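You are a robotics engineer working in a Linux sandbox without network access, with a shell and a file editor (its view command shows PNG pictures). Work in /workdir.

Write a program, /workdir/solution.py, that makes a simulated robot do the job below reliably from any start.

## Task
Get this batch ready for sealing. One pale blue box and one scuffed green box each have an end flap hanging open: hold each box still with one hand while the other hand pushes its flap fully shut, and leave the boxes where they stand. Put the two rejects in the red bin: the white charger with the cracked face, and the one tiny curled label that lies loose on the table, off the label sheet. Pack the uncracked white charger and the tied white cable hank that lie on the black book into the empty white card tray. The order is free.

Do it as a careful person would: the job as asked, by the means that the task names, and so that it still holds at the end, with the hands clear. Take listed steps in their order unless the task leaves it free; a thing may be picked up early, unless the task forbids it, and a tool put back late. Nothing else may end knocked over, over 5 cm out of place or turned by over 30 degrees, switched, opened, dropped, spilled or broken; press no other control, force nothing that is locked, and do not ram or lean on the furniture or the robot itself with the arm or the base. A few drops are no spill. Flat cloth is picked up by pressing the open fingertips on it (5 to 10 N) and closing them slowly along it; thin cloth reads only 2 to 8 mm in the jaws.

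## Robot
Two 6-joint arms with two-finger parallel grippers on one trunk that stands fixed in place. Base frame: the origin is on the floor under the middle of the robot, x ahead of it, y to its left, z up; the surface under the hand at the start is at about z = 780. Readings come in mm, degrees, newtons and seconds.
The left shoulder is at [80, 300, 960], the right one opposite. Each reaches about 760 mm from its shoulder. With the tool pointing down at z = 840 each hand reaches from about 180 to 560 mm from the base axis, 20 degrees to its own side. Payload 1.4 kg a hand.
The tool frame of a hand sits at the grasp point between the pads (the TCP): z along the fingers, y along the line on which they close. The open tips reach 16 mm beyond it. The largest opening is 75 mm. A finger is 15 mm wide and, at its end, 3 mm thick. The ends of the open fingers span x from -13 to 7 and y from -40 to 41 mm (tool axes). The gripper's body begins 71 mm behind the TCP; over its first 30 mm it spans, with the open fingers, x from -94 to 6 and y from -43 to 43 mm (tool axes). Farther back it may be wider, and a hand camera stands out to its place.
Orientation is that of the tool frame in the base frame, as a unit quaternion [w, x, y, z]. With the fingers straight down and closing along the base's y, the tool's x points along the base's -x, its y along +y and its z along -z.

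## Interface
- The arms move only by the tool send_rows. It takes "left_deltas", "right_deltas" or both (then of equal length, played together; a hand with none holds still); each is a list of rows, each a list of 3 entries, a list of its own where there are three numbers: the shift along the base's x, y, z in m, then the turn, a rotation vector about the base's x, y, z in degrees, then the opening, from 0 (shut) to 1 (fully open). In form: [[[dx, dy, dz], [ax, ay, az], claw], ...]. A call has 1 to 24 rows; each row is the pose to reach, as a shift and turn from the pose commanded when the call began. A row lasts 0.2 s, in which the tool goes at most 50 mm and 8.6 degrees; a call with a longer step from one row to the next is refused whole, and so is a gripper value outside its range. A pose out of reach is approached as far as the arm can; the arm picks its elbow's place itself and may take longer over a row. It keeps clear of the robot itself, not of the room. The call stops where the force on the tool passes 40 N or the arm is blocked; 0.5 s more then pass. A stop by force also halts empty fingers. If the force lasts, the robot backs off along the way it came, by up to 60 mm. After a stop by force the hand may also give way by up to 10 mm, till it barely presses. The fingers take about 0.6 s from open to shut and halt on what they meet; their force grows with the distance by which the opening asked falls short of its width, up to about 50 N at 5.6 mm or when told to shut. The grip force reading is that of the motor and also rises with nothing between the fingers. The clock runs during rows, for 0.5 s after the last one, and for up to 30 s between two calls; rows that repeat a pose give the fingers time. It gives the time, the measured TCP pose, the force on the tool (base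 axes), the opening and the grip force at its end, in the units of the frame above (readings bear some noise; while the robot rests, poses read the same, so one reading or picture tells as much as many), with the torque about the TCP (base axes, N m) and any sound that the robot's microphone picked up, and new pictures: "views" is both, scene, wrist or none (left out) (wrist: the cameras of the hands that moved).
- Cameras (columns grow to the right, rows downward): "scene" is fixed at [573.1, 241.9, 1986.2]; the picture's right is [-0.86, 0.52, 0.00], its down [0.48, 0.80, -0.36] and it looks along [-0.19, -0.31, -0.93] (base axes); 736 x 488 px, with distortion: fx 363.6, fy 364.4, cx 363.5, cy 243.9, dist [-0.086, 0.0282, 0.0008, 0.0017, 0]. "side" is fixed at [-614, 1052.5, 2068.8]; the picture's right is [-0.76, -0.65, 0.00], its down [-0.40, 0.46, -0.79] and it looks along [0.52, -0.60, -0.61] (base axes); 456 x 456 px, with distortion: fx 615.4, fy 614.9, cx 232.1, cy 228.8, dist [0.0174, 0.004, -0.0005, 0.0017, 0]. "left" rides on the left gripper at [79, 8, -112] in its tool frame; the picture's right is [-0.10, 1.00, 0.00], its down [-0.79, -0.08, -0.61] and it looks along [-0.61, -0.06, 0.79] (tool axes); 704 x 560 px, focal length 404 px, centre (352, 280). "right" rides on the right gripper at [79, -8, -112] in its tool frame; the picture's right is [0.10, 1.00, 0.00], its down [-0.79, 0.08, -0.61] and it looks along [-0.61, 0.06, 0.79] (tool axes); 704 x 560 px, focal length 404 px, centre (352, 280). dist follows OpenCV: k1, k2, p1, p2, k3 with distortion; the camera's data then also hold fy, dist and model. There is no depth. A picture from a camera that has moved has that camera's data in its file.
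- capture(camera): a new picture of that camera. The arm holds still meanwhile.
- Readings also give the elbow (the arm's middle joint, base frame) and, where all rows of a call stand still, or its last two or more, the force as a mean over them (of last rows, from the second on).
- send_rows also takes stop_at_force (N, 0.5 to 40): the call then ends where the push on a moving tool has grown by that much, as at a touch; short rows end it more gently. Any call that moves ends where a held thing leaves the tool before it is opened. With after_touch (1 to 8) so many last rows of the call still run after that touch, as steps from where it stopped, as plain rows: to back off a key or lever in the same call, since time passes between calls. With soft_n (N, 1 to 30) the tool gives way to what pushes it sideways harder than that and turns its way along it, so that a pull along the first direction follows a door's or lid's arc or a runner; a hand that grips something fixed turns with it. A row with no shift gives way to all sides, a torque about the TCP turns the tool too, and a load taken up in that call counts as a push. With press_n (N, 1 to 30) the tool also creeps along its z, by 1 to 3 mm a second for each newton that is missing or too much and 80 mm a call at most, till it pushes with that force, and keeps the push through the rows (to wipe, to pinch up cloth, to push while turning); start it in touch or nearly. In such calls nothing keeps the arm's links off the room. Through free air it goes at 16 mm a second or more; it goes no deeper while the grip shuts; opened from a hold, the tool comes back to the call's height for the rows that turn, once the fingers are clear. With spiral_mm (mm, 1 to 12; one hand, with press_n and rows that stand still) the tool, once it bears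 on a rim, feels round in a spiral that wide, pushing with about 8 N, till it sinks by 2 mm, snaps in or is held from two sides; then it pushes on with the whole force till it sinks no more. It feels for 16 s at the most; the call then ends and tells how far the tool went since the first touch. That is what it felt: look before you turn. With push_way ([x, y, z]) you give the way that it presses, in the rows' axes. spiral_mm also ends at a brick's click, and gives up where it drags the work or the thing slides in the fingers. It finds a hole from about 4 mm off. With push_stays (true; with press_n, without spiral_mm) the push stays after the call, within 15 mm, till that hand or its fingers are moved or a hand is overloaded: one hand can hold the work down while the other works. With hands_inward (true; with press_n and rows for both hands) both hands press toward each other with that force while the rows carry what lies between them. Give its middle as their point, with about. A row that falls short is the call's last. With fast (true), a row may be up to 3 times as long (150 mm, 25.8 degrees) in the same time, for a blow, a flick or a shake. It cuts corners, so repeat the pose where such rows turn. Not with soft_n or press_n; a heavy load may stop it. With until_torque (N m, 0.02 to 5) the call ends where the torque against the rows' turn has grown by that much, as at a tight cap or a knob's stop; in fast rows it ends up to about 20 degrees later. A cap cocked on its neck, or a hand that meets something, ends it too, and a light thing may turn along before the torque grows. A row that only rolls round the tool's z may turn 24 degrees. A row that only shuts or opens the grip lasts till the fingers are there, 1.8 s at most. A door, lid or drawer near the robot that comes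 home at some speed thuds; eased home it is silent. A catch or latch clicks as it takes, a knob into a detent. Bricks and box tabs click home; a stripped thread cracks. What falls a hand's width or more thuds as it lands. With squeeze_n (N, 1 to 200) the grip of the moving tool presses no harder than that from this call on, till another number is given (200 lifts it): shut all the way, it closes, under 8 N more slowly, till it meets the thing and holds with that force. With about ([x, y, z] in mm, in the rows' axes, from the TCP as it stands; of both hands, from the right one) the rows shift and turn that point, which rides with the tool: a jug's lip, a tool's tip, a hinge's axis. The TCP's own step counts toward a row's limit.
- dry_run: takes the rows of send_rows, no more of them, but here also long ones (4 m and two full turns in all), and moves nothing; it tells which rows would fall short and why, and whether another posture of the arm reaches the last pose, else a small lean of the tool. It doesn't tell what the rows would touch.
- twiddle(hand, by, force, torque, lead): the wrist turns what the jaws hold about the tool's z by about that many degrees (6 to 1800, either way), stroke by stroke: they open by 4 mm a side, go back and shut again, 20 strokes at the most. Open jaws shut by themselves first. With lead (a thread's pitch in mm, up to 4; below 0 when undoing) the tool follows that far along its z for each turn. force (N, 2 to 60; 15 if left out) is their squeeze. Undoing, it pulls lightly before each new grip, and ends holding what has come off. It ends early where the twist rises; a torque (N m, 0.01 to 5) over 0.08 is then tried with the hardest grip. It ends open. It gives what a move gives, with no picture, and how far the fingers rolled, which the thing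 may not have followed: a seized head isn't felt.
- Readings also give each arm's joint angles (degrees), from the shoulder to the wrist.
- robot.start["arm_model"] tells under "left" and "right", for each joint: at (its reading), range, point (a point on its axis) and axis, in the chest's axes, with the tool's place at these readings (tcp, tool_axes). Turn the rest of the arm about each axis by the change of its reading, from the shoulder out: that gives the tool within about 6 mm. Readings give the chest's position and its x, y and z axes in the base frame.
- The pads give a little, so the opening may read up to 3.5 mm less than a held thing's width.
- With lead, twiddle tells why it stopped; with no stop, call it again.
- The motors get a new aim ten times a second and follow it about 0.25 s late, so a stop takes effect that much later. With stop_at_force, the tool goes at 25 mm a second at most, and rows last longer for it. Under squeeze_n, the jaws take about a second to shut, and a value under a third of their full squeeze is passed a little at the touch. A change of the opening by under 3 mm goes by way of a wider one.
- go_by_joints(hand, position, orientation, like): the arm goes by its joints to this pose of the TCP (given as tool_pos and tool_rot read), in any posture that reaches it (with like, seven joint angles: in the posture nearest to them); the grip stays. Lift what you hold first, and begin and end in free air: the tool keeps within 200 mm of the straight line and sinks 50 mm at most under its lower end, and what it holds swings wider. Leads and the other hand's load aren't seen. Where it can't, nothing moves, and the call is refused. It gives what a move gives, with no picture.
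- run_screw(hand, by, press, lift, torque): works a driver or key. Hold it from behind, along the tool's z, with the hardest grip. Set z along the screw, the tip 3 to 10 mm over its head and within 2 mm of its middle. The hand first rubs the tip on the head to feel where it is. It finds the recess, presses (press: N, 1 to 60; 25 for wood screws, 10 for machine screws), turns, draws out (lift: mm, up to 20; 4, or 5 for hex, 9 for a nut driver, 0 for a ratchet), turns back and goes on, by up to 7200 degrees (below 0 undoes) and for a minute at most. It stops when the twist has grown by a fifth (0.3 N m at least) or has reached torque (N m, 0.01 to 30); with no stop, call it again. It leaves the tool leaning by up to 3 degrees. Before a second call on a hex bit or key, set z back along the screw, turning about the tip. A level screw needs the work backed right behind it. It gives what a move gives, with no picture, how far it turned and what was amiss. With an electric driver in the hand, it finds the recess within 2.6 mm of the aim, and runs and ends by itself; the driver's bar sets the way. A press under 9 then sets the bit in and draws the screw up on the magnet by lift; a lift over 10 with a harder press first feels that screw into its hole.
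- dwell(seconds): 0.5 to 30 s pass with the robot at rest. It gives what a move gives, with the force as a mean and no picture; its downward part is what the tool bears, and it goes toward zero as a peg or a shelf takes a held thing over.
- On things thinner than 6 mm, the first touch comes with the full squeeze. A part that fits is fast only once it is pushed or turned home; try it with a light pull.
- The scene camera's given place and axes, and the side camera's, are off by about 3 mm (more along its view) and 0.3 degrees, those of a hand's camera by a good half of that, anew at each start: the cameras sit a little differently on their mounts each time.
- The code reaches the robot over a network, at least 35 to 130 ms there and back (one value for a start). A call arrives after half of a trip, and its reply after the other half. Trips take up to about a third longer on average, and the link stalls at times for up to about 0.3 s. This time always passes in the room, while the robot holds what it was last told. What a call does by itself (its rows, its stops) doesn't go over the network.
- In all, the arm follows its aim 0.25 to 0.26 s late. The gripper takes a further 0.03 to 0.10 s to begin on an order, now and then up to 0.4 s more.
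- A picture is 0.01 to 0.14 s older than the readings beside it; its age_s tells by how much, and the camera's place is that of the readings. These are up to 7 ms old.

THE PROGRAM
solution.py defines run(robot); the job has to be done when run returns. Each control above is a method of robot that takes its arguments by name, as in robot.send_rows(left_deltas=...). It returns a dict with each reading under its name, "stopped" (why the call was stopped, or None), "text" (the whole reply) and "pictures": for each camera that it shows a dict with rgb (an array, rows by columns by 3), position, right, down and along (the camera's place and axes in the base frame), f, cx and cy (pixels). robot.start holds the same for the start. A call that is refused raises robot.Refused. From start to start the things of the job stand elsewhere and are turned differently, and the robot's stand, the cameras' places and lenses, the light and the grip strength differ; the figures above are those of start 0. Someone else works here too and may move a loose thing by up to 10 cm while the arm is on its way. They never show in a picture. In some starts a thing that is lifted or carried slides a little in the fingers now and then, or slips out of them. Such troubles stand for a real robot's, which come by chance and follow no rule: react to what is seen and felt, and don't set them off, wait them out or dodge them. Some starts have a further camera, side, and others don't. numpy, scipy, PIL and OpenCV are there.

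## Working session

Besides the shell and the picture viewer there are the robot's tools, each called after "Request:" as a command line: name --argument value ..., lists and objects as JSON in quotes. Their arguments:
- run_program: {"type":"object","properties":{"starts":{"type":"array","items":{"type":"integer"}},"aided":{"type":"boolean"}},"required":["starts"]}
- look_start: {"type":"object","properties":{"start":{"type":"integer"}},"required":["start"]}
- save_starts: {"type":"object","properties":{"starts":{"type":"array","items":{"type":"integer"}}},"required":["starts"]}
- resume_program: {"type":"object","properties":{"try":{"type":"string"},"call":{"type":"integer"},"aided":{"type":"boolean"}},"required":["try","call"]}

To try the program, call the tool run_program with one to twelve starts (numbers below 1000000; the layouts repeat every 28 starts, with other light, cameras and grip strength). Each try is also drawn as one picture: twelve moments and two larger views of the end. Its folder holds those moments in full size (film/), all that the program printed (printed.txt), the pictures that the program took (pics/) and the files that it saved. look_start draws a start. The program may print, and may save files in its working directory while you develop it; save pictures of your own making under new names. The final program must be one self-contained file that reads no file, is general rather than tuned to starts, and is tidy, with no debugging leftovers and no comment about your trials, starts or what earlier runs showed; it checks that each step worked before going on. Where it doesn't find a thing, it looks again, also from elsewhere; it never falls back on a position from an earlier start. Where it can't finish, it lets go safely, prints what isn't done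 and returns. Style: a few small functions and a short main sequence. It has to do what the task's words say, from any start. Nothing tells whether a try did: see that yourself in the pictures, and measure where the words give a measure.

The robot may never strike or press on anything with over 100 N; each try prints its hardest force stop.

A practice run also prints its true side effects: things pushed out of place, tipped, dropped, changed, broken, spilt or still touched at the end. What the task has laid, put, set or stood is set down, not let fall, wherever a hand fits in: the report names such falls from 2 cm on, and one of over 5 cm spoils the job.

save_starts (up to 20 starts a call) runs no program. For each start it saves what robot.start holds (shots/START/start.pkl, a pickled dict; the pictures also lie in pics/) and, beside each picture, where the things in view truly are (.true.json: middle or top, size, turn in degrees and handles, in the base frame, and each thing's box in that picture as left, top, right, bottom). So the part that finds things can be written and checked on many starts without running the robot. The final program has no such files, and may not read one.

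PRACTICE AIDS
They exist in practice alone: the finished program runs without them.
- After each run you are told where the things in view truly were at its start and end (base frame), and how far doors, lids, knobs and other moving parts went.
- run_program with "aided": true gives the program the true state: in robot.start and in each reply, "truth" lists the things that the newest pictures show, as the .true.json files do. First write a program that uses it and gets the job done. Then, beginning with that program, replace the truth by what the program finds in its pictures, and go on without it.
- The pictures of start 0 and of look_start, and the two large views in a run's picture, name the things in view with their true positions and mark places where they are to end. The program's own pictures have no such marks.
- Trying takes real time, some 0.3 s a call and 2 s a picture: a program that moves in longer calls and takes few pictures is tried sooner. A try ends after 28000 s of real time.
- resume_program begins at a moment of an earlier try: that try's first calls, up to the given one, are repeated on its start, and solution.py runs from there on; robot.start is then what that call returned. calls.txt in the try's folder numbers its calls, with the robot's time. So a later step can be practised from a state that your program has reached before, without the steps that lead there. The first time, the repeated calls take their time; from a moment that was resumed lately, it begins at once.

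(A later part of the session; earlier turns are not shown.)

```bash
cd /workdir; cat src/c_est.py; cat src/d_plan.py
```

```text
# ---------------------------------------------------------------- what is known

LANDMARKS = ('blue box', 'green box', 'book', 'tray', 'bin')
# Spread of an arm's errors: joint offsets, shift and tilt of its base, then a turn and a shift
# that hold only near the present pose.
ARM_SPREAD = (2, 2, 2, 2.5, 2.5, 3.5, 8, 8, 6, .5, .5, .3, .3, .3, 1.2, 1.2, 1.2)
SCENE_SPREAD = (.3, .3, .3, 3, 3, 5)
# Edges of an open finger, with y counted from its pad.
FINGER_EDGES = np.array([[(5.1, 3.5, 15), (5.1, 5.9, 2.3)], [(5.1, 6.5, -2.7), (4.1, 11.7, -16.7)],
                         [(4.1, 15.4, -24.7), (4.1, 21.2, -38.7)], [(-5.9, .5, 16.3), (-15.9, .3, 4.3)],
                         [(-18.9, .5, 1.3), (-35.9, 1.8, -15.7)]])
RACK_EDGES = np.array([[(4.1, -30, -62.4), (4.1, -20, -62.4)], [(4.1, -35.1, -66.7), (4.1, -35.2, -71.7)]])


def outline(name):
    """Five points on each short piece of a thing's edges."""
    middle, piece = np.concatenate([edges(b, 20)[:2] + [[b.centre], [0 * UP]] for b in SHAPES[name]], 1)
    distinct = np.unique((middle / 3).round(), axis=0, return_index=True)[1]
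    return np.linspace(middle - .8 * piece, middle + .8 * piece, 5, axis=1)[distinct]


OUTLINES = {name: outline(name) for name in LANDMARKS}


def corrected(hand, pose, error):
    """The true pose of a hand that reads this pose."""
    joints = [(point, axis * angle) for (point, axis), angle in zip(joint_lines(hand, *pose), error)]
    position, axes = swung(pose, [(root(hand), np.r_[error[9:11], 0])] + joints)
    return position + error[6:9] + error[14:17], turn(error[11:14]) @ axes


def across(pixels):
    """Unit normals, in the picture, of pieces of edge."""
    along = pixels[..., -1, :] - pixels[..., 0, :]
    return (along[..., ::-1] * (-1, 1) / (norm(along)[..., None] + 1e-9))[..., None, :]


def edge_strength(picture, pixels, gap):
    normal = across(pixels) * gap
    step = (picture.sample(pixels + normal) - picture.sample(pixels - normal)).mean(-2)
    return norm(step * (1, 2, 2))


def mount_shift(hand, picture):
    """How far a hand's camera sits from its given place, by a picture of its open fingers."""
    side = SIDE[hand]
    ends = np.concatenate([(FINGER_EDGES + (0, 37.5, 0)) * (1, s, 1) for s in (-1, 1)]
                          + [(RACK_EDGES + (0, 37.5, 0)) * (1, side, 1)])
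    points = np.linspace(ends[:, 0], ends[:, 1], 6, axis=1)

    def score(shifts):
        strength = edge_strength(picture, picture.project(points - shifts[:, None, None]), gap)
        return np.nan_to_num(strength / (strength + .3)).sum(1) - .004 * norm(shifts) ** 2

    seeds = grid(*[span(4, 2)] * 3)
    for step, gap, count in ((1, 4, 20), (.4, 2, 5), (.15, 1.2, 1)):
        seeds = climb(score, seeds, np.full(3, step))[0][:count]
    return seeds[0]


class World:
    """The places of things and the errors of arms and scene camera, in one Kalman filter."""

    def __init__(self):
        spreads = {'left': ARM_SPREAD, 'right': ARM_SPREAD, 'scene': SCENE_SPREAD,
                   **dict.fromkeys(LANDMARKS, (12, 12, 4))}
        ends = np.cumsum([len(s) for s in spreads.values()])
        self.slot = {name: np.arange(end - len(s), end) for (name, s), end in zip(spreads.items(), ends)}
        self.spread = np.concatenate(list(spreads.values()))
        self.state, self.cov = np.zeros(ends[-1]), np.diag(self.spread ** 2)
        self.places, self.bases = {}, {}
        self.flaps = dict.fromkeys(FLAPS, HANGING)

    def forget(self, index, keep=0.):
        """Lets entries of the state lose part or all of their certainty."""
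        self.cov[index] *= keep
        self.cov[:, index] *= keep
        self.cov[index, index] += (1 - keep ** 2) * self.spread[index] ** 2

    def arm_moved(self, hand, before, after):
        way = norm(after[0] - before[0]) / 200 + norm(turn_between(before[1], after[1])) / 50
        self.state[self.slot[hand][11:]] *= np.exp(-way)
        self.forget(self.slot[hand][11:], np.exp(-way))

    def put(self, name, place):
        """Notes a thing's place. What lies on it or in it goes along."""
        for other in list(GRIP_WIDTH) * (name in SUPPORTS):
            if self.holds(name, other):
                spin = place[2] - self.places[name][2]
                self.places[other] = place + rot('z', spin) @ (self.places[other] - self.places[name])
        self.places[name] = np.array(place)
        self.bases[name] = self.support(name, np.array([place]))[0]
        if name in LANDMARKS:
            self.state[self.slot[name]] = place
            self.forget(self.slot[name])

    def point(self, name, local=(0, 0, 0)):
        """A point of a thing, given in its own axes."""
        x, y, yaw = self.places[name]
        return np.asarray(local) @ rot('z', yaw).T + (x, y, self.bases[name])

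    def blocks(self, name):
        return placed(shape(name, self.flaps.get(name, 0)), self.places[name], self.bases[name])

    def beside(self, name, points):
        """How far points lie beside a thing, seen from above; below 0 over it."""
        gaps = np.full(len(points), np.inf)
        for b in self.blocks(name) if name in self.places else ():
            gaps = np.minimum(gaps, distance(np.c_[points[:, :2], np.full(len(points), b.centre[2])], b))
        return gaps

    def holds(self, container, name):
        return name in self.places and self.beside(container, self.places[name][None])[0] < 0

    def support(self, name, points):
        """The height of what a thing would lie on at these points. Over an edge it lies aslant."""
        return TABLE + sum(rise * np.clip(1 - (self.beside(under, points) - 4) / size(name)[0], 0, 1)
                           for under, rise in SUPPORTS.items() if name in GRIP_WIDTH) + 0 * points[:, 0]

    def obstacles(self):
        """Blocks to stay clear of. What the fingertips may come down on is set a little lower."""
        found = ROOM
        for name, place in self.places.items():
            blocks = SOLIDS.get(name, shape(name, self.flaps.get(name, 0)))
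            found = found + placed(blocks, place, self.bases[name])
        return found

    def true_pose(self, hand, reading):
        return corrected(hand, reading, self.state[self.slot[hand]])

    def reading(self, hand, pose):
        """What a hand reads in a true pose."""
        position, axes = pose
        for _ in range(3):
            reached = self.true_pose(hand, (position, axes))
            position, axes = position + pose[0] - reached[0], pose[1] @ inverse(reached[1]) @ axes
        return position, axes

    def visible_edges(self, picture):
        """For each landmark, the pieces of edge that the picture should show."""
        everything = [b for name in self.places for b in self.blocks(name)]
        pieces = {}
        for name in (n for n in LANDMARKS if n in self.places):
            points = self.point(name, OUTLINES[name])
            pixels = picture.project(points)
            shown = np.isfinite(picture.sample(pixels)).all((1, 2)) & (norm(pixels[:, 0] - pixels[:, 4]) > 3)
            shown &= (points[:, 2] - picture.position) @ picture.axes[:, 2] > 30
            shown &= ~np.any([hidden(points[:, 2], picture.position, b) for b in everything], 0)
            pieces[name] = OUTLINES[name][shown]
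        return pieces

    def observe(self, picture, camera, aim):
        """Matches the landmarks' edges in a picture. aim gives its camera's pose for an error."""
        def pixels(state):
            picture.position, picture.axes = aim(state[self.slot[camera]])
            points = [np.zeros((0, 5, 3))]
            for name, local in pieces.items():
                x, y, yaw = state[self.slot[name]]
                points.append(local @ rot('z', yaw).T + (x, y, TABLE))
            return picture.project(np.concatenate(points))

        def slopes(state):
            result, here = np.zeros((len(pixels(state)), 2, len(state))), pixels(state)[:, 2]
            for i in np.concatenate([self.slot[name] for name in (camera,) + LANDMARKS]):
                result[..., i] = (pixels(state + 1e-3 * (np.arange(len(state)) == i))[:, 2] - here) / 1e-3
            return result

        state, share = self.state, 0
        for stage in range(3):
            picture.position, picture.axes = aim(state[self.slot[camera]])
            pieces = self.visible_edges(picture)
            if len(pixels(state)) < 8:
                break
            slope = slopes(state)
            if stage == 0:
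                spread = np.median(np.sqrt(np.einsum('nij,jk,nik->n', slope, self.cov, slope)))
                if spread > 6:
                    state = state + rough_fit(picture, pixels(state), slope, self.cov, spread)
                continue
            for reach in ((min(2 * spread + 3, 10), 5), (4, 3))[stage - 1]:
                state, cov, share = self.fine_fit(picture, pixels(state), slope, state, reach)
        if share > .4:
            self.state, self.cov = state, cov
            self.places.update({n: state[self.slot[n]] for n in LANDMARKS if n in self.places})
        picture.position, picture.axes = aim(self.state[self.slot[camera]])
        return share > .4

    def fine_fit(self, picture, pixels, slope, state, reach):
        """One robust filter step toward the strongest edges within reach; also the share that fits."""
        offsets, normal = span(reach, .25), across(pixels)
        strength = np.nan_to_num(edge_strength(picture, pixels + offsets[:, None, None, None] * normal, 1))
        best = (strength * np.exp(-.5 * (offsets[:, None] / reach) ** 2)).argmax(0)
        trust = strength.max(0) ** 2 / (strength.max(0) ** 2 + .02)
        slope = (normal @ slope)[:, 0]
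        wanted = offsets[best] + slope @ (state - self.state)
        for _ in range(4):
            miss = wanted - slope @ (state - self.state)
            weight = .5 * trust / (1 + (3 * miss / reach) ** 2)
            cov = np.linalg.inv(np.linalg.inv(self.cov) + slope.T @ (slope * weight[:, None]))
            state = self.state + cov @ slope.T @ (weight * wanted)
        return state, (cov + cov.T) / 2, np.mean((abs(miss) < 1.5) & (trust > .3))


def rough_fit(picture, pixels, slope, cov, spread):
    """The change of state, among random ones, that lays the most pieces on edges."""
    scale = np.linalg.cholesky(cov)
    modes = scale @ np.linalg.svd(slope.reshape(-1, len(cov)) @ scale, full_matrices=False)[2][:6].T
    rng = np.random.default_rng(0)
    draws = rng.normal(size=(12000, 6)) * 1.3
    for gap in (8, 5, 3):
        scores = []
        for part in np.array_split(draws, len(draws) // 1000):
            shifts = np.einsum('nij,dj->dni', slope @ modes, part)[:, :, None]
            strength = edge_strength(picture, pixels[:, ::4] + shifts, gap)
            scores.append(np.nan_to_num(strength / (strength + .3), nan=.25).sum(1) - .15 * norm(part) ** 2)
        best = draws[np.argsort(-np.concatenate(scores))[:40]]
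        draws = np.r_[best, np.repeat(best, 100, 0) + rng.normal(size=(4000, 6)) * min(gap / spread, .5)]
    return modes @ best[0]


# ---------------------------------------------------------------- planning

# A plan holds poses from high above down to the goal, their cost, and the opening to come down with.
Plan = namedtuple('Plan', 'poses cost width')
# A held thing: its name, its origin and axes in the tool frame, and the plan that took it.
Load = namedtuple('Load', 'name origin axes plan')
PAD = np.array([-1., 0., 6.])
HOVER, HOLDING_FORCE = 8, 11


def corners(load):
    """Points all over a held thing, in the tool frame."""
    points = [grid(*[np.linspace(-h, h, 2 + int(h / 12)) for h in b.half]) @ b.axes.T + b.centre
              for b in SOLIDS[load.name] or SHAPES[load.name] if b.colour is not PINK]
    return np.concatenate(points) @ load.axes.T + load.origin


def hand_balls(width, load=None):
    """The hand, and what it holds, as centres and radii in the tool frame."""
    fingers = [(x, side * (width / 2 + y), z, 0)
               for z, rear, front, thick in finger_sections((16, 9, 1, -8, -17, -26, -36, -46, -55))
               for x in np.linspace(rear, front, 2 + int((front - rear) / 24))
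               for side in (-1, 1) for y in (0, thick)]
    balls = np.concatenate([
        fingers, grid(np.linspace(-91, 2, 7), np.linspace(-1, 1, 7) * (width / 2 + 22), [-62], [6]),
        grid(np.linspace(-87, -2, 6), span(38, 19), (-76, -94), [9]),
        grid([-44], [0], (-115, -145, -175), [34]), grid((5, 25, 45, 65), [0], [-117], [11]),
        [(84, 0, -119, 19)]])
    balls[:, 3] += .03 * (16 - balls[:, 2])
    if load:
        balls = np.r_[balls, np.pad(corners(load), ((0, 0), (0, 1)))]
    return balls[:, :3], balls[:, 3]


def body_balls(hand, pose, balls):
    """The hand's balls at these poses, with those of wrist, forearm and upper arm."""
    _, (shoulder, _), (elbow, _), (neck, _), (wrist, ahead), _ = joint_lines(hand, *pose)
    arm = np.stack([wrist + 75 * ahead, wrist + 35 * ahead, *np.linspace(neck, elbow, 6),
                    *np.linspace(elbow, shoulder, 6)[1:-1]], 1)
    return (np.concatenate([balls[0] @ inverse(pose[1]) + pose[0][:, None], arm], 1),
            np.r_[balls[1], 42, 42, np.full(6, 51), np.full(4, 35)])


def bulk(arm, pose, balls):
    """An arm's balls as they truly lie, and as the robot's own guard reckons them from the readings."""
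    guarded = np.r_[balls[0], [WRIST + (0, 0, 75)]], np.r_[balls[1], 55]
    return body_balls(arm.hand, pose, balls), body_balls(arm.hand, arm.world.reading(arm.hand, pose), guarded)


def swept(arm, poses, width):
    """The bulk of an arm in all these poses, with its berth."""
    both = bulk(arm, tuple(map(np.array, zip(*poses))), hand_balls(width, arm.load))
    return [(centres.reshape(-1, 3), np.tile(radii, len(poses)) + berth)
            for (centres, radii), berth in zip(both, (6, arm.berth))]


def clearance(arm, pose, balls, obstacles, other=None):
    """The room, up to 30 mm, that the arm has at each pose, also from the other arm's bulk."""
    centres, radii = body_balls(arm.hand, pose, balls)
    gaps = np.full(centres.shape[:2], 30.) + radii
    for b in obstacles:
        near = centres[..., 2] < b.centre[2] + abs(b.axes[2]) @ b.half + gaps
        gaps[near] = np.minimum(gaps[near], distance(centres[near], b))
    room = (gaps - radii).min(1)
    for (centres, radii), (points, sizes) in zip(bulk(arm, pose, balls), other) if other else ():
        for group in (sizes < 36, sizes >= 36):
            gaps, index = cKDTree(points[group]).query(centres, distance_upper_bound=85 + sizes[group].max())
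            room = np.minimum(room, (gaps - np.r_[sizes[group], 0][index] - radii).min(1))
    return room


def within_reach(coords):
    """The same arm coordinates, drawn in and pitched up as far as the arm's limits ask."""
    coords = np.array(coords)
    for _ in range(3):
        pitch = np.radians(coords[..., 3])
        level = np.sqrt(np.maximum(496 ** 2 - (coords[..., 2] + NECK * np.cos(pitch)) ** 2, 0))
        coords[..., 1] = np.minimum(coords[..., 1], level + 20 + NECK * np.sin(pitch))
        coords[..., 3] = np.maximum(coords[..., 3], 87 - arm_plane(coords)[2])
    return coords


def stops(top, rim=0):
    """The stops on the way down past a top or a rim: each one's height over the goal, and how far
    it is drawn back toward the wrist. Drawn back, the camera sees the near side of a wide rim."""
    heights = np.r_[max(95, top + 40), top + 15, np.linspace(top + 3, 0, 3 + int(top / 50))]
    backs = np.maximum(heights - max(42, top - 40), 0)
    backs[:2] += rim
    heights[1:3] += rim / 10
    return list(zip(heights, backs))


def way_in(arm, positions, axes, halts):
    """Poses at these stops over goals. Those that are drawn back keep within the arm's reach."""
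    poses = []
    for height, back in halts:
        pose = positions + height * UP - back * axes[..., 2] * (1, 1, 0), axes
        poses.append(arm.posed(within_reach(arm.coords(pose))) if back else pose)
    return poses


def choose(arm, stages, cost, room):
    """The cheapest way through the stages, counting the wrist's turn, limits and tight room.

    stages(index) gives poses, the goal last, and room(index) the clearance, for some candidates.
    """
    def cramped(spare):
        return np.where(spare > 0, 16 * np.exp(-abs(spare) / 6), np.inf)

    index = np.flatnonzero(np.isfinite(cost))
    goals = stages(index)[-1]
    cost[index] += .03 * norm(turn_between(arm.pose[1], goals[1]))
    least = cost[index] + cramped(slack(arm.coords(goals)))
    index, least = index[np.argsort(least)], np.sort(least)
    best, lowest = None, np.inf
    for first in range(0, min(len(index), 6000), 100):
        if least[first] >= lowest:
            break
        batch = index[first:first + 100]
        free, spare = room(batch), np.min([slack(arm.coords(pose)) for pose in stages(batch)], 0)
        total = np.where(free > 0, cost[batch] + cramped(spare) + 30 * np.exp(-abs(free) / 3), np.inf)
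        if total.min() < lowest:
            best, lowest = batch[total.argmin()], total.min()
    if best is None:
        raise Trouble('the %s hand has no way there' % arm.hand)
    return [(positions[0], axes[0]) for positions, axes in stages([best])], lowest


def plan_descent(arm, positions, axes, cost, width, halts, obstacles):
    """The best of these goals to come down to from above."""
    balls = hand_balls(width, arm.load)

    def stages(index):
        return way_in(arm, positions[index], axes[index], halts)

    def room(index):
        return np.min([clearance(arm, pose, balls, obstacles) for pose in stages(index)], 0)

    return Plan(*choose(arm, stages, cost, room), width)


def plan_view(arm, target, twist=0):
    """A pose from which the hand's camera looks down on a point."""
    bearing = azimuth(target - root(arm.hand))
    twists, tilts, aways = grid(span(80, 10), np.arange(0, 51, 5), np.arange(70, 260, 15)).T
    axes = facing(bearing + twists, tilts)
    positions = target - axes[..., 2] * aways[:, None]
    obstacles, eyes = arm.world.obstacles(), positions + axes @ arm.eye[0]
    cost = .1 * abs(twists - twist) + .15 * abs(tilts - 10) + .05 * abs(aways - 145)
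    cost += 10 * np.any([hidden(eyes, target + 8 * UP, b) for b in obstacles], 0)
    tall = [b._replace(half=b.half + 25) for b in obstacles]
    return plan_descent(arm, positions, axes, cost, 75, [(0, 0)], tall).poses[0]


def plan_grasp(arm, name, tilt_wanted):
    """A grasp from above, across the thing's width; the label is taken by the ends of its fold."""
    world, flat = arm.world, name == 'label'
    flips, tilts, leans = grid((0, 180), np.arange(-20, 56, 5), span(16, 4)).T
    axes = facing(world.places[name][2] + flips + 90, tilts, leans)
    middle = world.point(name, (0, -2, 0) if flat else (0, 0, size(name)[2] / 2))
    positions = middle - axes @ (TIP if flat else PAD)
    cost = .25 * abs(tilts - tilt_wanted) + (1 + flat) * .7 * abs(leans)
    plans = []
    for gap, price in ((20, 0), (12, 5)):
        width = GRIP_WIDTH[name] + gap
        tips = grid((-4, 6), (-width / 2 - 2, width / 2 + 2), [16]) @ inverse(axes) + positions[:, None]
        lift = np.maximum(world.bases[name] + (1 if flat else 3) - tips[..., 2].min(1), 0)
        try:
            plans.append(plan_descent(arm, positions + lift[:, None] * UP, axes, cost + price, width,
                                      stops(size(name)[2]), world.obstacles()))
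        except Trouble as trouble:
            failure = trouble
    if not plans:
        raise failure
    return min(plans, key=lambda plan: plan.cost)


def tray_spots(world, name):
    """Headings in the tray's axes, points for the thing's middle, and what each costs."""
    first = not any(world.holds('tray', other) for other in GRIP_WIDTH)
    quarter, skew, along, aside = grid((0, 90, 180, 270), span(12, 6), span(8, 8), span(39, 3)).T
    points = apply(rot('z', quarter), np.c_[along, aside, 0 * aside])
    wall = np.where(quarter % 180, *size('tray')[:2]) - GRIP_WIDTH[name] / 2 - 17
    cost = .2 * abs(skew) + .1 * abs(along) + first * (.8 * abs(abs(aside) - wall) - .8 * wall)
    return quarter + skew, points, np.where(abs(aside) > 5, cost, np.inf)


def bin_spots():
    """Headings in the bin's axes, points for the gripper's middle, and what each costs."""
    quarter, skew, x, y, drop = grid((0, 90, 180, 270), span(20, 10), span(10, 10), span(60, 15), (0, 14, 34)).T
    return quarter + skew, np.c_[x, y, drop], .1 * abs(skew) + .1 * abs(x) + .03 * abs(y) + 2 * drop


def plan_set_down(arm, container):
    """A pose that sets the held thing on the floor of the tray or the bin."""
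    world, load, deep = arm.world, arm.load, container == 'bin'
    headings, points, costs = bin_spots() if deep else tray_spots(world, load.name)
    slants = grid(np.arange(-10, 41, 10), span(16, 16)) if deep else grid(np.arange(0, 56, 5), span(30, 10))
    spot, slant = grid(np.flatnonzero(np.isfinite(costs)), np.arange(len(slants))).astype(int).T
    axes = facing(world.places[container][2] + headings[spot], *slants[slant].T)
    width = GRIP_WIDTH[load.name] + 7
    held = corners(load)
    middle = (held.min(0) + held.max(0)) / 2
    positions = world.point(container, points[spot]) - axes @ ((-44, 0, -45) if deep else middle)
    tips = grid((-4, 6), (-width / 2 - 3, width / 2 + 3), [17.5])
    lowest = (axes[:, 2] @ np.r_[held, tips].T).min(1)
    positions[:, 2] = TABLE + SUPPORTS[container] + points[spot, 2] - lowest
    fall = axes[:, 2] @ middle - lowest - size(load.name)[2] / 2
    cost = costs[spot] + fall * (.5 if deep else 1.2) + .1 * abs(slants[slant, 1])
    cost += .6 * np.maximum(45 - world.beside('label', positions), 0)
    halts = stops(size(container)[2], 0 if deep else 55)
    return plan_descent(arm, positions, axes, cost, width - 6, halts, world.obstacles())._replace(width=width)


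def tilt_for(world, hand, container):
    """About the least tilt of the tool with which the hand reaches into a container."""
    tilts = np.arange(0, 51, 5)
    target = world.point(container, (0, 0, 20))
    axes = facing(azimuth(target - root(hand)), tilts)
    short = slack(arm_coords(hand, target - axes @ PAD, axes)) < 25
    return 0 if container == 'bin' else min(5 * short.sum(), 45)


def flap_track(name, angles):
    """Where, in a box's axes, a fingertip bears on the flap as it stands at these angles."""
    hinge, length, sense = FLAPS[name][:3]
    edge = apply(rot('x', sense * np.asarray(angles)), (0, 0, sense * length))
    return hinge + edge * ((1, 1, .7) if sense > 0 else .76) - 5 * UP * (sense > 0)


def plan_push(arm, name, other=None):
    """A way for the shut fingers to go tip first along the flap's arc, from above to shut."""
    world, balls = arm.world, hand_balls(0)
    inward = rot('z', world.places[name][2])[:, 1]
    twists, tilts, leans, aside = grid(span(90, 10), np.arange(0, 56, 5), span(40, 10), span(15, 15)).T
    axes = facing(azimuth(inward) + twists, tilts, leans)
    fingers = balls[0][balls[1] < 1.3]
    forward = inward @ axes @ fingers.T
    lead = forward[:, fingers[:, 2] > 15].max(1) - forward[:, fingers[:, 2] < -5].max(1)
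    offset = aside[:, None] * np.cross(inward, UP) - axes @ TIP - 3 * inward
    track = world.point(name, flap_track(name, np.linspace(HANGING + 18, 0, 9)))
    start = track[0] - 8 * inward
    obstacles = [b for b in world.obstacles() if not any(
        np.allclose(b.centre, part.centre) for part in world.blocks(name)[1:])]

    def stages(index):
        return (way_in(arm, start + offset[index], axes[index], [(70, 70), (0, 0)])
                + [(point + offset[index], axes[index]) for point in track])

    def room(index):
        poses = stages(index)
        poses = [poses[0], poses[1], poses[6], (poses[-1][0] - 7 * inward, poses[-1][1])]
        return np.min([clearance(arm, pose, balls, obstacles, other) for pose in poses], 0)

    cost = 3 * np.maximum(3 - lead, 0) + .03 * abs(twists) + .08 * abs(leans) + .1 * abs(aside) + .05 * tilts
    return Plan(*choose(arm, stages, cost, room), 0)


def plan_hold(arm, name, other=None):
    """A way to press both fingertips on a box's top, clear of the other arm."""
    (half_x, half_y, top), balls, obstacles = size(name), hand_balls(24), arm.world.obstacles()
    headings, tilts, x, y = grid(np.arange(0, 360, 15), np.arange(0, 51, 5), span(half_x - 24, 17),
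                                 span(half_y - 24, 14)).T
    axes = facing(headings, tilts)
    positions = arm.world.point(name, np.c_[x, y, np.full(len(x), top)]) - axes @ (5, 0, 16)

    def stages(index):
        touch = positions[index], axes[index]
        return way_in(arm, *touch, [(HOVER + 65, 65), (HOVER, 0)]) + [pressing(arm.hand, touch, HOLDING_FORCE)]

    def room(index):
        return np.min([clearance(arm, pose, balls, blocks, other)
                       for pose, blocks in zip(stages(index), (obstacles, obstacles, []))], 0)

    return Plan(*choose(arm, stages, .1 * tilts + .1 * abs(x) + .03 * abs(y), room), 24)


def plan_route(arm, goal, width):
    """The lowest way over everything from the present pose to a goal, in steps of one row."""
    hand, balls, obstacles = arm.hand, hand_balls(width, arm.load), arm.world.obstacles()
    other = swept(arm.other, [arm.other.pose], arm.other.width)
    ends = np.array([arm.coords(arm.pose), arm.coords(goal)])
    cramped = min(clearance(arm, arm.posed(ends[:1]), balls, obstacles, other)[0], 0)
    best, widest = None, -np.inf
    for radius, level in itertools.product((np.inf, 260), (0, 40, 80, 130, 190)):
        over = ends.copy()
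        over[:, 1] = np.minimum(ends[:, 1], radius)
        over[:, 2] = np.maximum(ends[:, 2], max(ends[:, 2].min() + level, min(ends[:, 2].max(), 150)))
        turns = [ends[0], *within_reach(over), ends[1]]
        coords = np.concatenate([rows_between(hand, a, b) for a, b in zip(turns, turns[1:])] + [ends[1:]])
        positions, axes = arm.posed(coords)
        wanted = np.minimum(norm(positions - arm.pose[0]) / 4 + cramped, norm(positions - goal[0]) / 4)
        room = (clearance(arm, (positions, axes), balls, obstacles, other) - np.minimum(wanted - 4, 22)).min()
        room = min(room, slack(coords).min() - min(slack(ends).min(), 4) + 3)
        if room > widest:
            best, widest = (positions, axes), room
        if room > 0:
            break
    if widest < -12:
        raise Trouble('the %s hand finds no free way' % hand)
    return best


def rows_between(hand, a, b):
    positions, axes = arm_pose(hand, np.linspace(a, b, 41))
    steps = max(norm(np.diff(positions, axis=0)).max() / 32, norm(turn_between(axes[:-1], axes[1:])).max() / 6.5)
    return np.linspace(a, b, int(np.ceil(40 * steps - 1e-6)) + 1)[1:]
```

```bash
cd /workdir; cat dev/wrap.py dev/ds.py dev/sm.py dev/l1.py dev/xh.py dev/mk.sh dev/ed.py; ls runs; ls runs/024*
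```

```text
# ================= dev wrapper
import time, pickle, traceback
np.set_printoptions(precision=1, suppress=True, linewidth=220)
G = type('G', (), dict(n=0, clock=0, depth=0, looks=[], shots=[], rgb=None, arms={}))
def log(*a):
    print(*a, file=open('log.txt', 'a'))
class Proxy:
    def __init__(s, r): s.r = r; s.start = r.start; s.Refused = r.Refused
    def capture(s, **k):
        G.n += 1; G.shots.append(G.n); o = s.r.capture(**k); G.rgb = o['pictures'][k['camera']]; return o
    def send_rows(s, **k):
        G.n += 1; o = s.r.send_rows(**k); G.clock = o['clock']; return o
_pinit = Picture.__init__
def pinit(s, d):
    _pinit(s, d); s.rgb = d['rgb']; s.n = G.n
Picture.__init__ = pinit
_send = Arm.send
def send(s, poses, step=45, **o):
    poses = list(poses); h = s.hand; G.arms[h] = s
    try: r = _send(s, poses, step, **o)
    except Trouble:
        log('   %3d LOST' % G.n, s.pose[0], s.width, s.reply['stopped'], s.reply['text'][-300:] if not s.reply['stopped'] else ''); raise
    extra = [l[:200] for l in s.reply['text'].split('\n') if not l.startswith(('left_', 'right_', 'chest', 'clock', 'left joints', 'right joints', 'truth'))]
    log('   %3d %5.1f' % (G.n, G.clock), h[0], len(poses), poses[-1][0], 'err', s.pose[0] - poses[-1][0], '%.1f' % norm(turn_between(s.pose[1], poses[-1][1])), 'F', np.array(s.reply[h + '_ft_force']), *(('H', s.other.pose[0], np.array(s.reply[s.other.hand + '_ft_force'])) if s.other.preload else ()), 'w', s.width, 'G' if o else '', extra or '')
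    return r
Arm.send = send
def draw(im, pic, blocks, col, k=1):
    for b in blocks:
        if (b.centre - pic.position) @ pic.axes[:, 2] < 50 + .3 * b.half.max(): continue
        m, p, o, t = edges(b, 1000)
        for a, c in zip(m - p, m + p):
            u = pic.project(np.array([a, c]) @ b.axes.T + b.centre) * k
            cv2.line(im, tuple((u[0] * 8 - 4).astype(int)), tuple((u[1] * 8 - 4).astype(int)), col, 1, cv2.LINE_AA, 3)
def overlay(w, pic, cam):
    im = (255 * (pic.rgb[..., ::-1] / 255) ** .75).astype(np.uint8).copy()
    for n in w.places: draw(im, pic, w.blocks(n), (0, 255, 255) if n in LANDMARKS else (255, 0, 255))
    a = G.arms.get(cam)
    if a and a.load:
        p, R = a.pose
        draw(im, pic, [b._replace(centre=p + R @ (a.load.origin + a.load.axes @ b.centre), axes=R @ a.load.axes @ b.axes) for b in SHAPES[a.load.name]], (0, 255, 0))
    cv2.imwrite('v%03d.jpg' % pic.n, im[:400] if cam != 'scene' else im); pic.cam = cam
_obs = World.observe
def obs(w, pic, cam, aim):
    sh = []; ff = w.fine_fit; p0, a0 = aim(w.state[w.slot[cam]])
    def spy(*a):
        o = ff(*a); sh.append((o[2], len(a[1]))); return o
    w.fine_fit = spy; ok = _obs(w, pic, cam, aim); del w.fine_fit
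    at = np.array([0, 0, 140. if cam != 'scene' else 1200])
    log('  look', pic.n, cam, ok, '%.2f/%d' % (sh[-1] if sh else (0, 0)), 'jump', pic.position + pic.axes @ at - p0 - a0 @ at, '%.1f' % norm(turn_between(a0, pic.axes)))
    overlay(w, pic, cam); a = G.arms.get(cam)
    G.looks.append(dict(n=pic.n, k=G.shots.index(pic.n), cam=cam, position=pic.position, axes=pic.axes, world=copy.deepcopy(w.__dict__), arm=a and {k: v for k, v in a.__dict__.items() if k in ('hand', 'load', 'opening', 'zero', 'reading', 'width', 'eye')}))
    return ok
World.observe = obs
_bp = best_place
def best_place(w, pic, name, area):
    t = time.process_time(); o = _bp(w, pic, name, area)
    log('  best', pic.n, name, o[0], '%.2f' % o[1], 'd', o[0] - w.places[name] if name in w.places else '', '%.1fs' % (time.process_time() - t)); return o
_find = find
def find(w, pic, *a):
    o = _find(w, pic, *a)
    if hasattr(pic, 'cam'): overlay(w, pic, pic.cam)
    return o
def traced(name):
    f = globals()[name]
    def g(*a, **k):
        t = time.process_time(); tag = [x if isinstance(x, str) else x.hand for x in a if isinstance(x, (str, Arm))]
        if name in ('survey', 'search', 'pick_up', 'set_down', 'shut_flap', 'put_back', 'hold_down', 'push_home'): log('>', name, *tag, '@%d' % G.n)
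        try: o = f(*a, **k)
        except Trouble as e:
            log('!!', name, *tag, e); raise
        if isinstance(o, Plan):
            p, R = o.poses[-1]; e = Rotation.from_matrix(R @ DOWN).as_euler('ZXY', degrees=True)
            log('  ' + name, *tag, p, 'head %.0f tilt %.0f lean %.0f w %.0f cost %.0f slack %.0f' % (e[0], -e[2], e[1], o.width, o.cost, min(slack(a[0].coords(q)) for q in o.poses)), '%.1fs' % (time.process_time() - t))
        if name in ('mount_shift', 'lies_there', 'shows_shut', 'lower', 'in_place'): log('  =' + name, o)
        return o
    globals()[name] = g
for n_ in TRACED if 'TRACED' in globals() else ('mount_shift', 'survey', 'search', 'pick_up', 'set_down', 'shut_flap', 'put_back', 'hold_down', 'push_home', 'lies_there', 'shows_shut', 'lower', 'in_place', 'plan_route', 'plan_grasp', 'plan_set_down', 'plan_push', 'plan_hold'): traced(n_)
_run = run
def run(robot):
    try: _run(Proxy(robot))
    except Exception:
        log(traceback.format_exc()); print(traceback.format_exc()[-600:])
    log('END calls', G.n, 'clock', G.clock, 'cpu %.0f' % time.process_time())
    for l in G.looks:
        if l['arm'] and l['arm']['load']: l['arm']['load'] = tuple(l['arm']['load'])[:3] + (None,)
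    pickle.dump(G.looks, open('looks.pkl', 'wb'))
ONLY = None
_attempt = attempt
def attempt(arms, job, *a):
    if ONLY and not any(x in ONLY for x in a if isinstance(x, str)): return None
    return _attempt(arms, job, *a)
from tv import *
from mont import mont
import pickle,glob,json,os,re
def looks(run):
    """yields (record, picture, world)"""
    D='/workdir/runs/'+run; L=pickle.load(open(D+'/looks.pkl','rb'))
    F=sorted(f for f in glob.glob(D+'/pics/*.png') if not os.path.basename(f).startswith('000'))
    zero={l['cam']:l['arm']['zero'] for l in L if l['arm']}; eye={l['cam']:l['arm']['eye'] for l in L if l['arm']}
    for l in L:
        if 'k' not in l: continue
        def get(l=l):
            f=F[l['k']]; assert l['cam'] in f,(f,l['cam'])
            d=json.load(open(f[:-4]+'.json')); d['rgb']=cv2.imread(f)[...,::-1].copy(); p=Picture(d); p.rgb=d['rgb']
            W=World(); W.__dict__.update(l['world'])
            if l['arm']:
                a=l['arm']; p.position,p.axes=eye[l['cam']]; p.tones-=zero[l['cam']]
                for h in hand_hulls(75 if not a['zero'].any() else a['width']): p.blank(h,4)
                if a['load']: ld=Load(*a['load'][:3],None); p.raw=p.tones.copy(); p.blank(corners(ld),14)
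            p.position,p.axes=l['position'],l['axes']
            if not l['arm']: p.tones-=table_tone([p])
            return p,W
        yield l,get
def truth_of(run): return load_start(int(run.split('start')[1])%28)[1]
def rect(p,place,z,rx,ry,res):
    X,Y=np.meshgrid(np.arange(-rx,rx,res),np.arange(-ry,ry,res))
    P=np.stack([X,Y,0*X],-1)@rot('z',place[2]).T+(*place[:2],z); uv=p.project(P).astype(np.float32)-.5
    return cv2.remap(p.rgb[...,::-1].copy(),uv[...,0],uv[...,1],cv2.INTER_CUBIC)
def bests(run,name):
    o={}
    for l in open('/workdir/runs/%s/log.txt'%run):
        m=re.match(r'  best (\d+) %s \[(.*?)\] ([-\d.]+)'%name,l)
        if m: o.setdefault(int(m[1]),(np.array(m[2].split(),float),float(m[3])))
    return o
"""summary of runs: troubles, stops, check results"""
import sys,glob,re
for d in sorted(glob.glob('/workdir/runs/%s_start*'%sys.argv[1]),key=lambda s:int(s.split('start')[1])):
    L=open(d+'/log.txt').read().split('\n'); print('==',d.split('/')[-1],L[-2][:60]); n=0; last=''
    for l in L:
        m=re.match(r' +(\d+) ',l)
        if m: n=m[1]
        if l.startswith('!! plan_hold') or l.startswith('!! plan_push'): continue
        if l.startswith('!!'):
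            if l.split()[-4:]!=last: print('  @%s'%n,l[:130])
            last=l.split()[-4:]
        elif 'LOST' in l or ("['" in l and "['heard: thud']" not in l): print('  @%s'%n,l[l.find('[\'') if "['" in l else 0:][:200])
        elif l.startswith('> search') and 'label' not in l or l.startswith('> put_back') or 'Error' in l: print('  @%s'%n,l[:130])
        elif l.startswith('  best') and ' d [' in l:
            v=[float(x) for x in re.search(r'd \[(.*?)\]',l)[1].split()]; sc=float(re.search(r'\] ([-\d.]+) d',l)[1])
            if max(map(abs,v[:2]))>12 and sc>.38 and not(' bin ' in l and sc<.6) and '-v' in sys.argv: print('   ',l[:100])
    print('   lower',' '.join('%.0f'%float(l.split()[1]) for l in L if l.startswith('  =lower')))
from ds import *
import sys
ims=[]
for run in sys.argv[1:]:
    T=open('/workdir/runs/%s/log.txt'%run).read(); n0=int(re.search(r'> set_down right bin @(\d+)',T)[1])
    L=[(l,g) for l,g in looks(run) if l['cam']=='right']; i=[l['n'] for l,g in L].index(n0)
    for l,g in [L[min(k,len(L)-1)] for k in (i-1,i,i+1,i+2,i+3)]:
        p,W=g(); im=(255*(p.rgb[...,::-1]/255)**.65).astype(np.uint8)
        x=352; h=70
        im=cv2.resize(im[215-h:215+h,x-h:x+h],(220,220),interpolation=cv2.INTER_CUBIC); cv2.putText(im,'%s %d'%(run[9:],l['n']),(5,20),0,.6,(0,255,255),2); ims.append(im)
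mont(ims,'/workdir/m.png',5,220)
import numpy as np, cv2
np.set_printoptions(precision=1, suppress=True, linewidth=200)
class X:
    def __init__(s, robot, hand='right'): s.r=robot; s.h=hand; s.ims=[]; s.o=robot.start[hand+'_width']/75; s.last=robot.start
    def go(s, d=(0,0,0), o=None, n=1, a=(0,0,0), tag='', pic=True, hold=0, **k):
        if o is not None: s.o=o/75
        rows=[[[x*(i+1)/n/1000 for x in d],[x*(i+1)/n for x in a],s.o] for i in range(n)]
        return s.rows(rows+rows[-1:]*hold,tag,pic,**k)
    def rows(s, rows, tag='', pic=True, **k):
        r=s.r.send_rows(**{s.h+'_deltas':rows},views='wrist' if pic else 'none',**k); s.last=r
        T=[(t['name'][-5:],t['centre'],t.get('tilt'),t.get('now')) for t in r.get('truth',[]) if 'stray' in t['name']]
        print(tag,np.array(r[s.h+'_tool_pos']),'w',r[s.h+'_width'],'g',r[s.h+'_grasp_force'],'F',r[s.h+'_ft_force'],r['stopped'] or '',T)
        if pic:
            im=(255*(r['pictures'][s.h]['rgb'][...,::-1]/255)**.65).astype(np.uint8)
            im=cv2.resize(im[232-70:232+50,352-60:352+60],(200,200),interpolation=cv2.INTER_CUBIC); cv2.putText(im,tag,(5,20),0,.6,(0,255,255),2); s.ims.append(im)
        return r
    def done(s,cols=8):
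        ims=s.ims+[np.zeros_like(s.ims[0])]*(-len(s.ims)%cols)
        cv2.imwrite('x.png',np.vstack([np.hstack(ims[i:i+cols]) for i in range(0,len(ims),cols)]))
cd /workdir/src; python3 -c "
import glob
open('/workdir/dev/sol.py','w').write('\n\n'.join(open(f).read().rstrip('\n')+'\n' for f in sorted(glob.glob('[a-z]_*.py'))))"
cat /workdir/dev/sol.py /workdir/dev/wrap.py > /workdir/solution.py
import os
def sub(p,a,b,n=1):
    p=os.path.join('/workdir/src',p); s=open(p).read(); assert a in s,(p,a); open(p,'w').write(s.replace(a,b) if n==0 else s.replace(a,b,n))
def func(p,name,new):
    """replace a top-level function or a method"""
    import re
    p=os.path.join('/workdir/src',p); s=open(p).read()
    m=re.search(r'^( *)def %s\('%name,s,re.M); assert m,name
    ind=m.group(1); e=re.compile(r'\n+(?= {0,%d}[^ \n])'%len(ind)).search(s,s.index('\n',m.end()))
    end=e.start() if e else len(s.rstrip('\n'))
    new=new.strip('\n')
    if not new: s=s[:m.start()]+s[end:].lstrip('\n')
    else: s=s[:m.start()]+new+s[end:]
    open(p,'w').write(s)
003_start0
004_start0
004_start21
004_start25
007_start0
008_start0
009_start0
010_start0
011_start1
011_start2
011_start3
011_start4
012_start0
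013_start1
013_start3
013_start4
013_start5
013_start6
013_start7
014_start1
015_start1
016_start1
017_start1
017_start5
018_start4
019_start4
020_start4
021_start0
022_start0
023_start29
023_start34
023_start35
023_start41
024_start28
024_start30
024_start31
024_start32
024_start33
024_start36
024_start37
024_start38
024_start39
024_start40
024_start42
024_start43
runs/024_start28:
calls.txt
film
film.png
log.txt
looks.pkl
pics
printed.txt
solution.py
v005.jpg
v007.jpg
v009.jpg
v012.jpg
v015.jpg
v021.jpg
v024.jpg
v027.jpg
v030.jpg
v035.jpg
v037.jpg
v039.jpg
v045.jpg
v048.jpg
v050.jpg
v062.jpg
v064.jpg
v067.jpg
v069.jpg
v076.jpg
v079.jpg
v082.jpg
v092.jpg
v095.jpg
v097.jpg
v104.jpg
v107.jpg
v109.jpg
v117.jpg
v120.jpg
v124.jpg
v133.jpg
v136.jpg
v138.jpg
v154.jpg
v161.jpg
v165.jpg
v168.jpg
v171.jpg
v184.jpg
v195.jpg
v199.jpg
v201.jpg
v204.jpg
v219.jpg

runs/024_start30:
calls.txt
film
film.png
log.txt
looks.pkl
pics
printed.txt
solution.py
v005.jpg
v007.jpg
v009.jpg
v011.jpg
v013.jpg
v019.jpg
v021.jpg
v024.jpg
v026.jpg
v031.jpg
v033.jpg
v035.jpg
v041.jpg
v043.jpg
v046.jpg
v056.jpg
v059.jpg
v061.jpg
v069.jpg
v071.jpg
v074.jpg
v088.jpg
v091.jpg
v093.jpg
v100.jpg
v102.jpg
v105.jpg
v116.jpg
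v119.jpg
v122.jpg
v130.jpg
v133.jpg
v135.jpg
v146.jpg
v153.jpg
v157.jpg
v159.jpg
v163.jpg
v178.jpg
v188.jpg
v190.jpg
v192.jpg
v196.jpg
v210.jpg

runs/024_start31:
calls.txt
film
film.png
log.txt
looks.pkl
pics
printed.txt
solution.py
v005.jpg
v007.jpg
v009.jpg
v012.jpg
v015.jpg
v022.jpg
v025.jpg
v027.jpg
v029.jpg
v034.jpg
v036.jpg
v038.jpg
v040.jpg
v042.jpg
v049.jpg
v052.jpg
v054.jpg
v064.jpg
v067.jpg
v069.jpg
v076.jpg
v078.jpg
v081.jpg
v092.jpg
v094.jpg
v096.jpg
v104.jpg
v106.jpg
v109.jpg
v123.jpg
v125.jpg
v128.jpg
v132.jpg
v134.jpg
v137.jpg
v144.jpg
v147.jpg
v149.jpg
v159.jpg
v166.jpg
v170.jpg
v172.jpg
v176.jpg
v192.jpg
v203.jpg
v207.jpg
v209.jpg
v212.jpg
v226.jpg

runs/024_start32:
calls.txt
film
film.png
log.txt
looks.pkl
pics
printed.txt
solution.py
v005.jpg
v009.jpg
v012.jpg
v015.jpg
v018.jpg
v025.jpg
v028.jpg
v030.jpg
v033.jpg
v038.jpg
v040.jpg
v042.jpg
v055.jpg
v057.jpg
v060.jpg
v070.jpg
v073.jpg
v075.jpg
v082.jpg
v085.jpg
v087.jpg
v102.jpg
v105.jpg
v108.jpg
v115.jpg
v120.jpg
v124.jpg
v140.jpg
v144.jpg
v148.jpg
v157.jpg
v160.jpg
v162.jpg
v175.jpg
v177.jpg
v180.jpg
v189.jpg
v192.jpg
v195.jpg
v206.jpg
v214.jpg
v217.jpg
v220.jpg
v224.jpg
v238.jpg
v250.jpg
v254.jpg
v256.jpg
v259.jpg
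v273.jpg

runs/024_start33:
calls.txt
film
film.png
log.txt
looks.pkl
pics
printed.txt
solution.py
v005.jpg
v008.jpg
v010.jpg
v013.jpg
v016.jpg
v023.jpg
v026.jpg
v028.jpg
v030.jpg
v034.jpg
v036.jpg
v038.jpg
v047.jpg
v049.jpg
v052.jpg
v062.jpg
v065.jpg
v067.jpg
v074.jpg
v076.jpg
v079.jpg
v089.jpg
v092.jpg
v094.jpg
v102.jpg
v105.jpg
v108.jpg
v118.jpg
v120.jpg
v124.jpg
v134.jpg
v137.jpg
v140.jpg
v152.jpg
v159.jpg
v163.jpg
v166.jpg
v169.jpg
v181.jpg
v192.jpg
v195.jpg
v197.jpg
v200.jpg
v214.jpg

runs/024_start36:
calls.txt
film
film.png
log.txt
looks.pkl
pics
printed.txt
solution.py
v005.jpg
v007.jpg
v009.jpg
v012.jpg
v015.jpg
v021.jpg
v023.jpg
v026.jpg
v028.jpg
v033.jpg
v035.jpg
v037.jpg
v044.jpg
v048.jpg
v051.jpg
v065.jpg
v068.jpg
v073.jpg
v082.jpg
v084.jpg
v087.jpg
v101.jpg
v104.jpg
v109.jpg
v112.jpg
v115.jpg
v118.jpg
v130.jpg
v133.jpg
v136.jpg
v149.jpg
v152.jpg
v154.jpg
v161.jpg
v164.jpg
v167.jpg
v177.jpg
v185.jpg
v189.jpg
v191.jpg
v195.jpg
v209.jpg
v221.jpg
v223.jpg
v225.jpg
v229.jpg
v242.jpg

runs/024_start37:
calls.txt
film
film.png
log.txt
looks.pkl
pics
printed.txt
solution.py
v005.jpg
v008.jpg
v010.jpg
v013.jpg
v016.jpg
v023.jpg
v026.jpg
v029.jpg
v032.jpg
v036.jpg
v038.jpg
v040.jpg
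v049.jpg
v052.jpg
v062.jpg
v065.jpg
v074.jpg
v076.jpg
v078.jpg
v081.jpg
v091.jpg
v093.jpg
v100.jpg
v102.jpg
v104.jpg
v107.jpg
v115.jpg
v118.jpg
v121.jpg
v133.jpg
v136.jpg
v139.jpg
v149.jpg
v151.jpg
v154.jpg
v167.jpg
v174.jpg
v178.jpg
v180.jpg
v183.jpg
v198.jpg
v208.jpg
v212.jpg
v215.jpg
v219.jpg
v234.jpg
v239.jpg
v241.jpg
v244.jpg
v250.jpg
v263.jpg
v265.jpg
v274.jpg
v277.jpg
v287.jpg
v290.jpg

runs/024_start38:
calls.txt
film
film.png
log.txt
looks.pkl
pics
printed.txt
solution.py
v005.jpg
v007.jpg
v009.jpg
v012.jpg
v015.jpg
v020.jpg
v023.jpg
v026.jpg
v029.jpg
v034.jpg
v036.jpg
v039.jpg
v041.jpg
v043.jpg
v045.jpg
v047.jpg
v051.jpg
v053.jpg
v056.jpg
v058.jpg
v060.jpg
v063.jpg
v065.jpg
v074.jpg
v076.jpg
v079.jpg
v094.jpg
v097.jpg
v099.jpg
v106.jpg
v111.jpg
v114.jpg
v127.jpg
v130.jpg
v133.jpg
v140.jpg
v142.jpg
v145.jpg
v155.jpg
v163.jpg
v167.jpg
v170.jpg
v183.jpg
v187.jpg
v189.jpg
v193.jpg
v207.jpg
v219.jpg
v221.jpg
v223.jpg
v227.jpg
v240.jpg
v251.jpg
v253.jpg
v255.jpg
v257.jpg
v259.jpg
v261.jpg
v263.jpg
v267.jpg
v269.jpg
v272.jpg
v274.jpg
v276.jpg

runs/024_start39:
calls.txt
film
film.png
log.txt
looks.pkl
pics
printed.txt
solution.py
v005.jpg
v008.jpg
v010.jpg
v013.jpg
v016.jpg
v022.jpg
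v024.jpg
v026.jpg
v029.jpg
v033.jpg
v035.jpg
v037.jpg
v045.jpg
v048.jpg
v050.jpg
v061.jpg
v064.jpg
v066.jpg
v068.jpg
v075.jpg
v078.jpg
v081.jpg
v098.jpg
v100.jpg
v102.jpg
v109.jpg
v113.jpg
v116.jpg
v125.jpg
v127.jpg
v131.jpg
v139.jpg
v142.jpg
v144.jpg
v154.jpg
v162.jpg
v165.jpg
v167.jpg
v170.jpg
v184.jpg
v193.jpg
v197.jpg
v199.jpg
v202.jpg
v216.jpg

runs/024_start40:
calls.txt
film
film.png
log.txt
looks.pkl
pics
printed.txt
solution.py
v005.jpg
v007.jpg
v009.jpg
v012.jpg
v015.jpg
v022.jpg
v025.jpg
v027.jpg
v029.jpg
v034.jpg
v036.jpg
v038.jpg
v044.jpg
v047.jpg
v049.jpg
v059.jpg
v062.jpg
v065.jpg
v075.jpg
v077.jpg
v080.jpg
v094.jpg
v096.jpg
v098.jpg
v105.jpg
v107.jpg
v110.jpg
v119.jpg
v121.jpg
v124.jpg
v131.jpg
v134.jpg
v136.jpg
v149.jpg
v157.jpg
v161.jpg
v163.jpg
v167.jpg
v182.jpg
v193.jpg
v196.jpg
v198.jpg
v201.jpg
v214.jpg

runs/024_start42:
calls.txt
film
film.png
log.txt
looks.pkl
pics
printed.txt
solution.py
v005.jpg
v007.jpg
v009.jpg
v012.jpg
v015.jpg
v023.jpg
v026.jpg
v028.jpg
v030.jpg
v034.jpg
v037.jpg
v039.jpg
v048.jpg
v051.jpg
v061.jpg
v063.jpg
v066.jpg
v075.jpg
v078.jpg
v089.jpg
v092.jpg
v099.jpg
v101.jpg
v104.jpg
v119.jpg
v122.jpg
v124.jpg
v131.jpg
v134.jpg
v137.jpg
v150.jpg
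v153.jpg
v155.jpg
v158.jpg
v166.jpg
v169.jpg
v172.jpg
v185.jpg
v192.jpg
v195.jpg
v197.jpg
v201.jpg
v215.jpg
v225.jpg
v229.jpg
v232.jpg
v236.jpg
v251.jpg
v256.jpg
v258.jpg
v269.jpg
v272.jpg
v284.jpg
v287.jpg
v296.jpg
v299.jpg

runs/024_start43:
calls.txt
film
film.png
log.txt
looks.pkl
pics
printed.txt
solution.py
v005.jpg
v007.jpg
v009.jpg
v012.jpg
v015.jpg
v021.jpg
v023.jpg
v026.jpg
v029.jpg
v034.jpg
v036.jpg
v038.jpg
v045.jpg
v047.jpg
v050.jpg
v060.jpg
v063.jpg
v065.jpg
v074.jpg
v076.jpg
v079.jpg
v089.jpg
v092.jpg
v094.jpg
v102.jpg
v105.jpg
v107.jpg
v120.jpg
v124.jpg
v127.jpg
v135.jpg
v139.jpg
v142.jpg
v155.jpg
v162.jpg
v166.jpg
v168.jpg
v172.jpg
v186.jpg
v198.jpg
v202.jpg
v205.jpg
v208.jpg
v223.jpg
```

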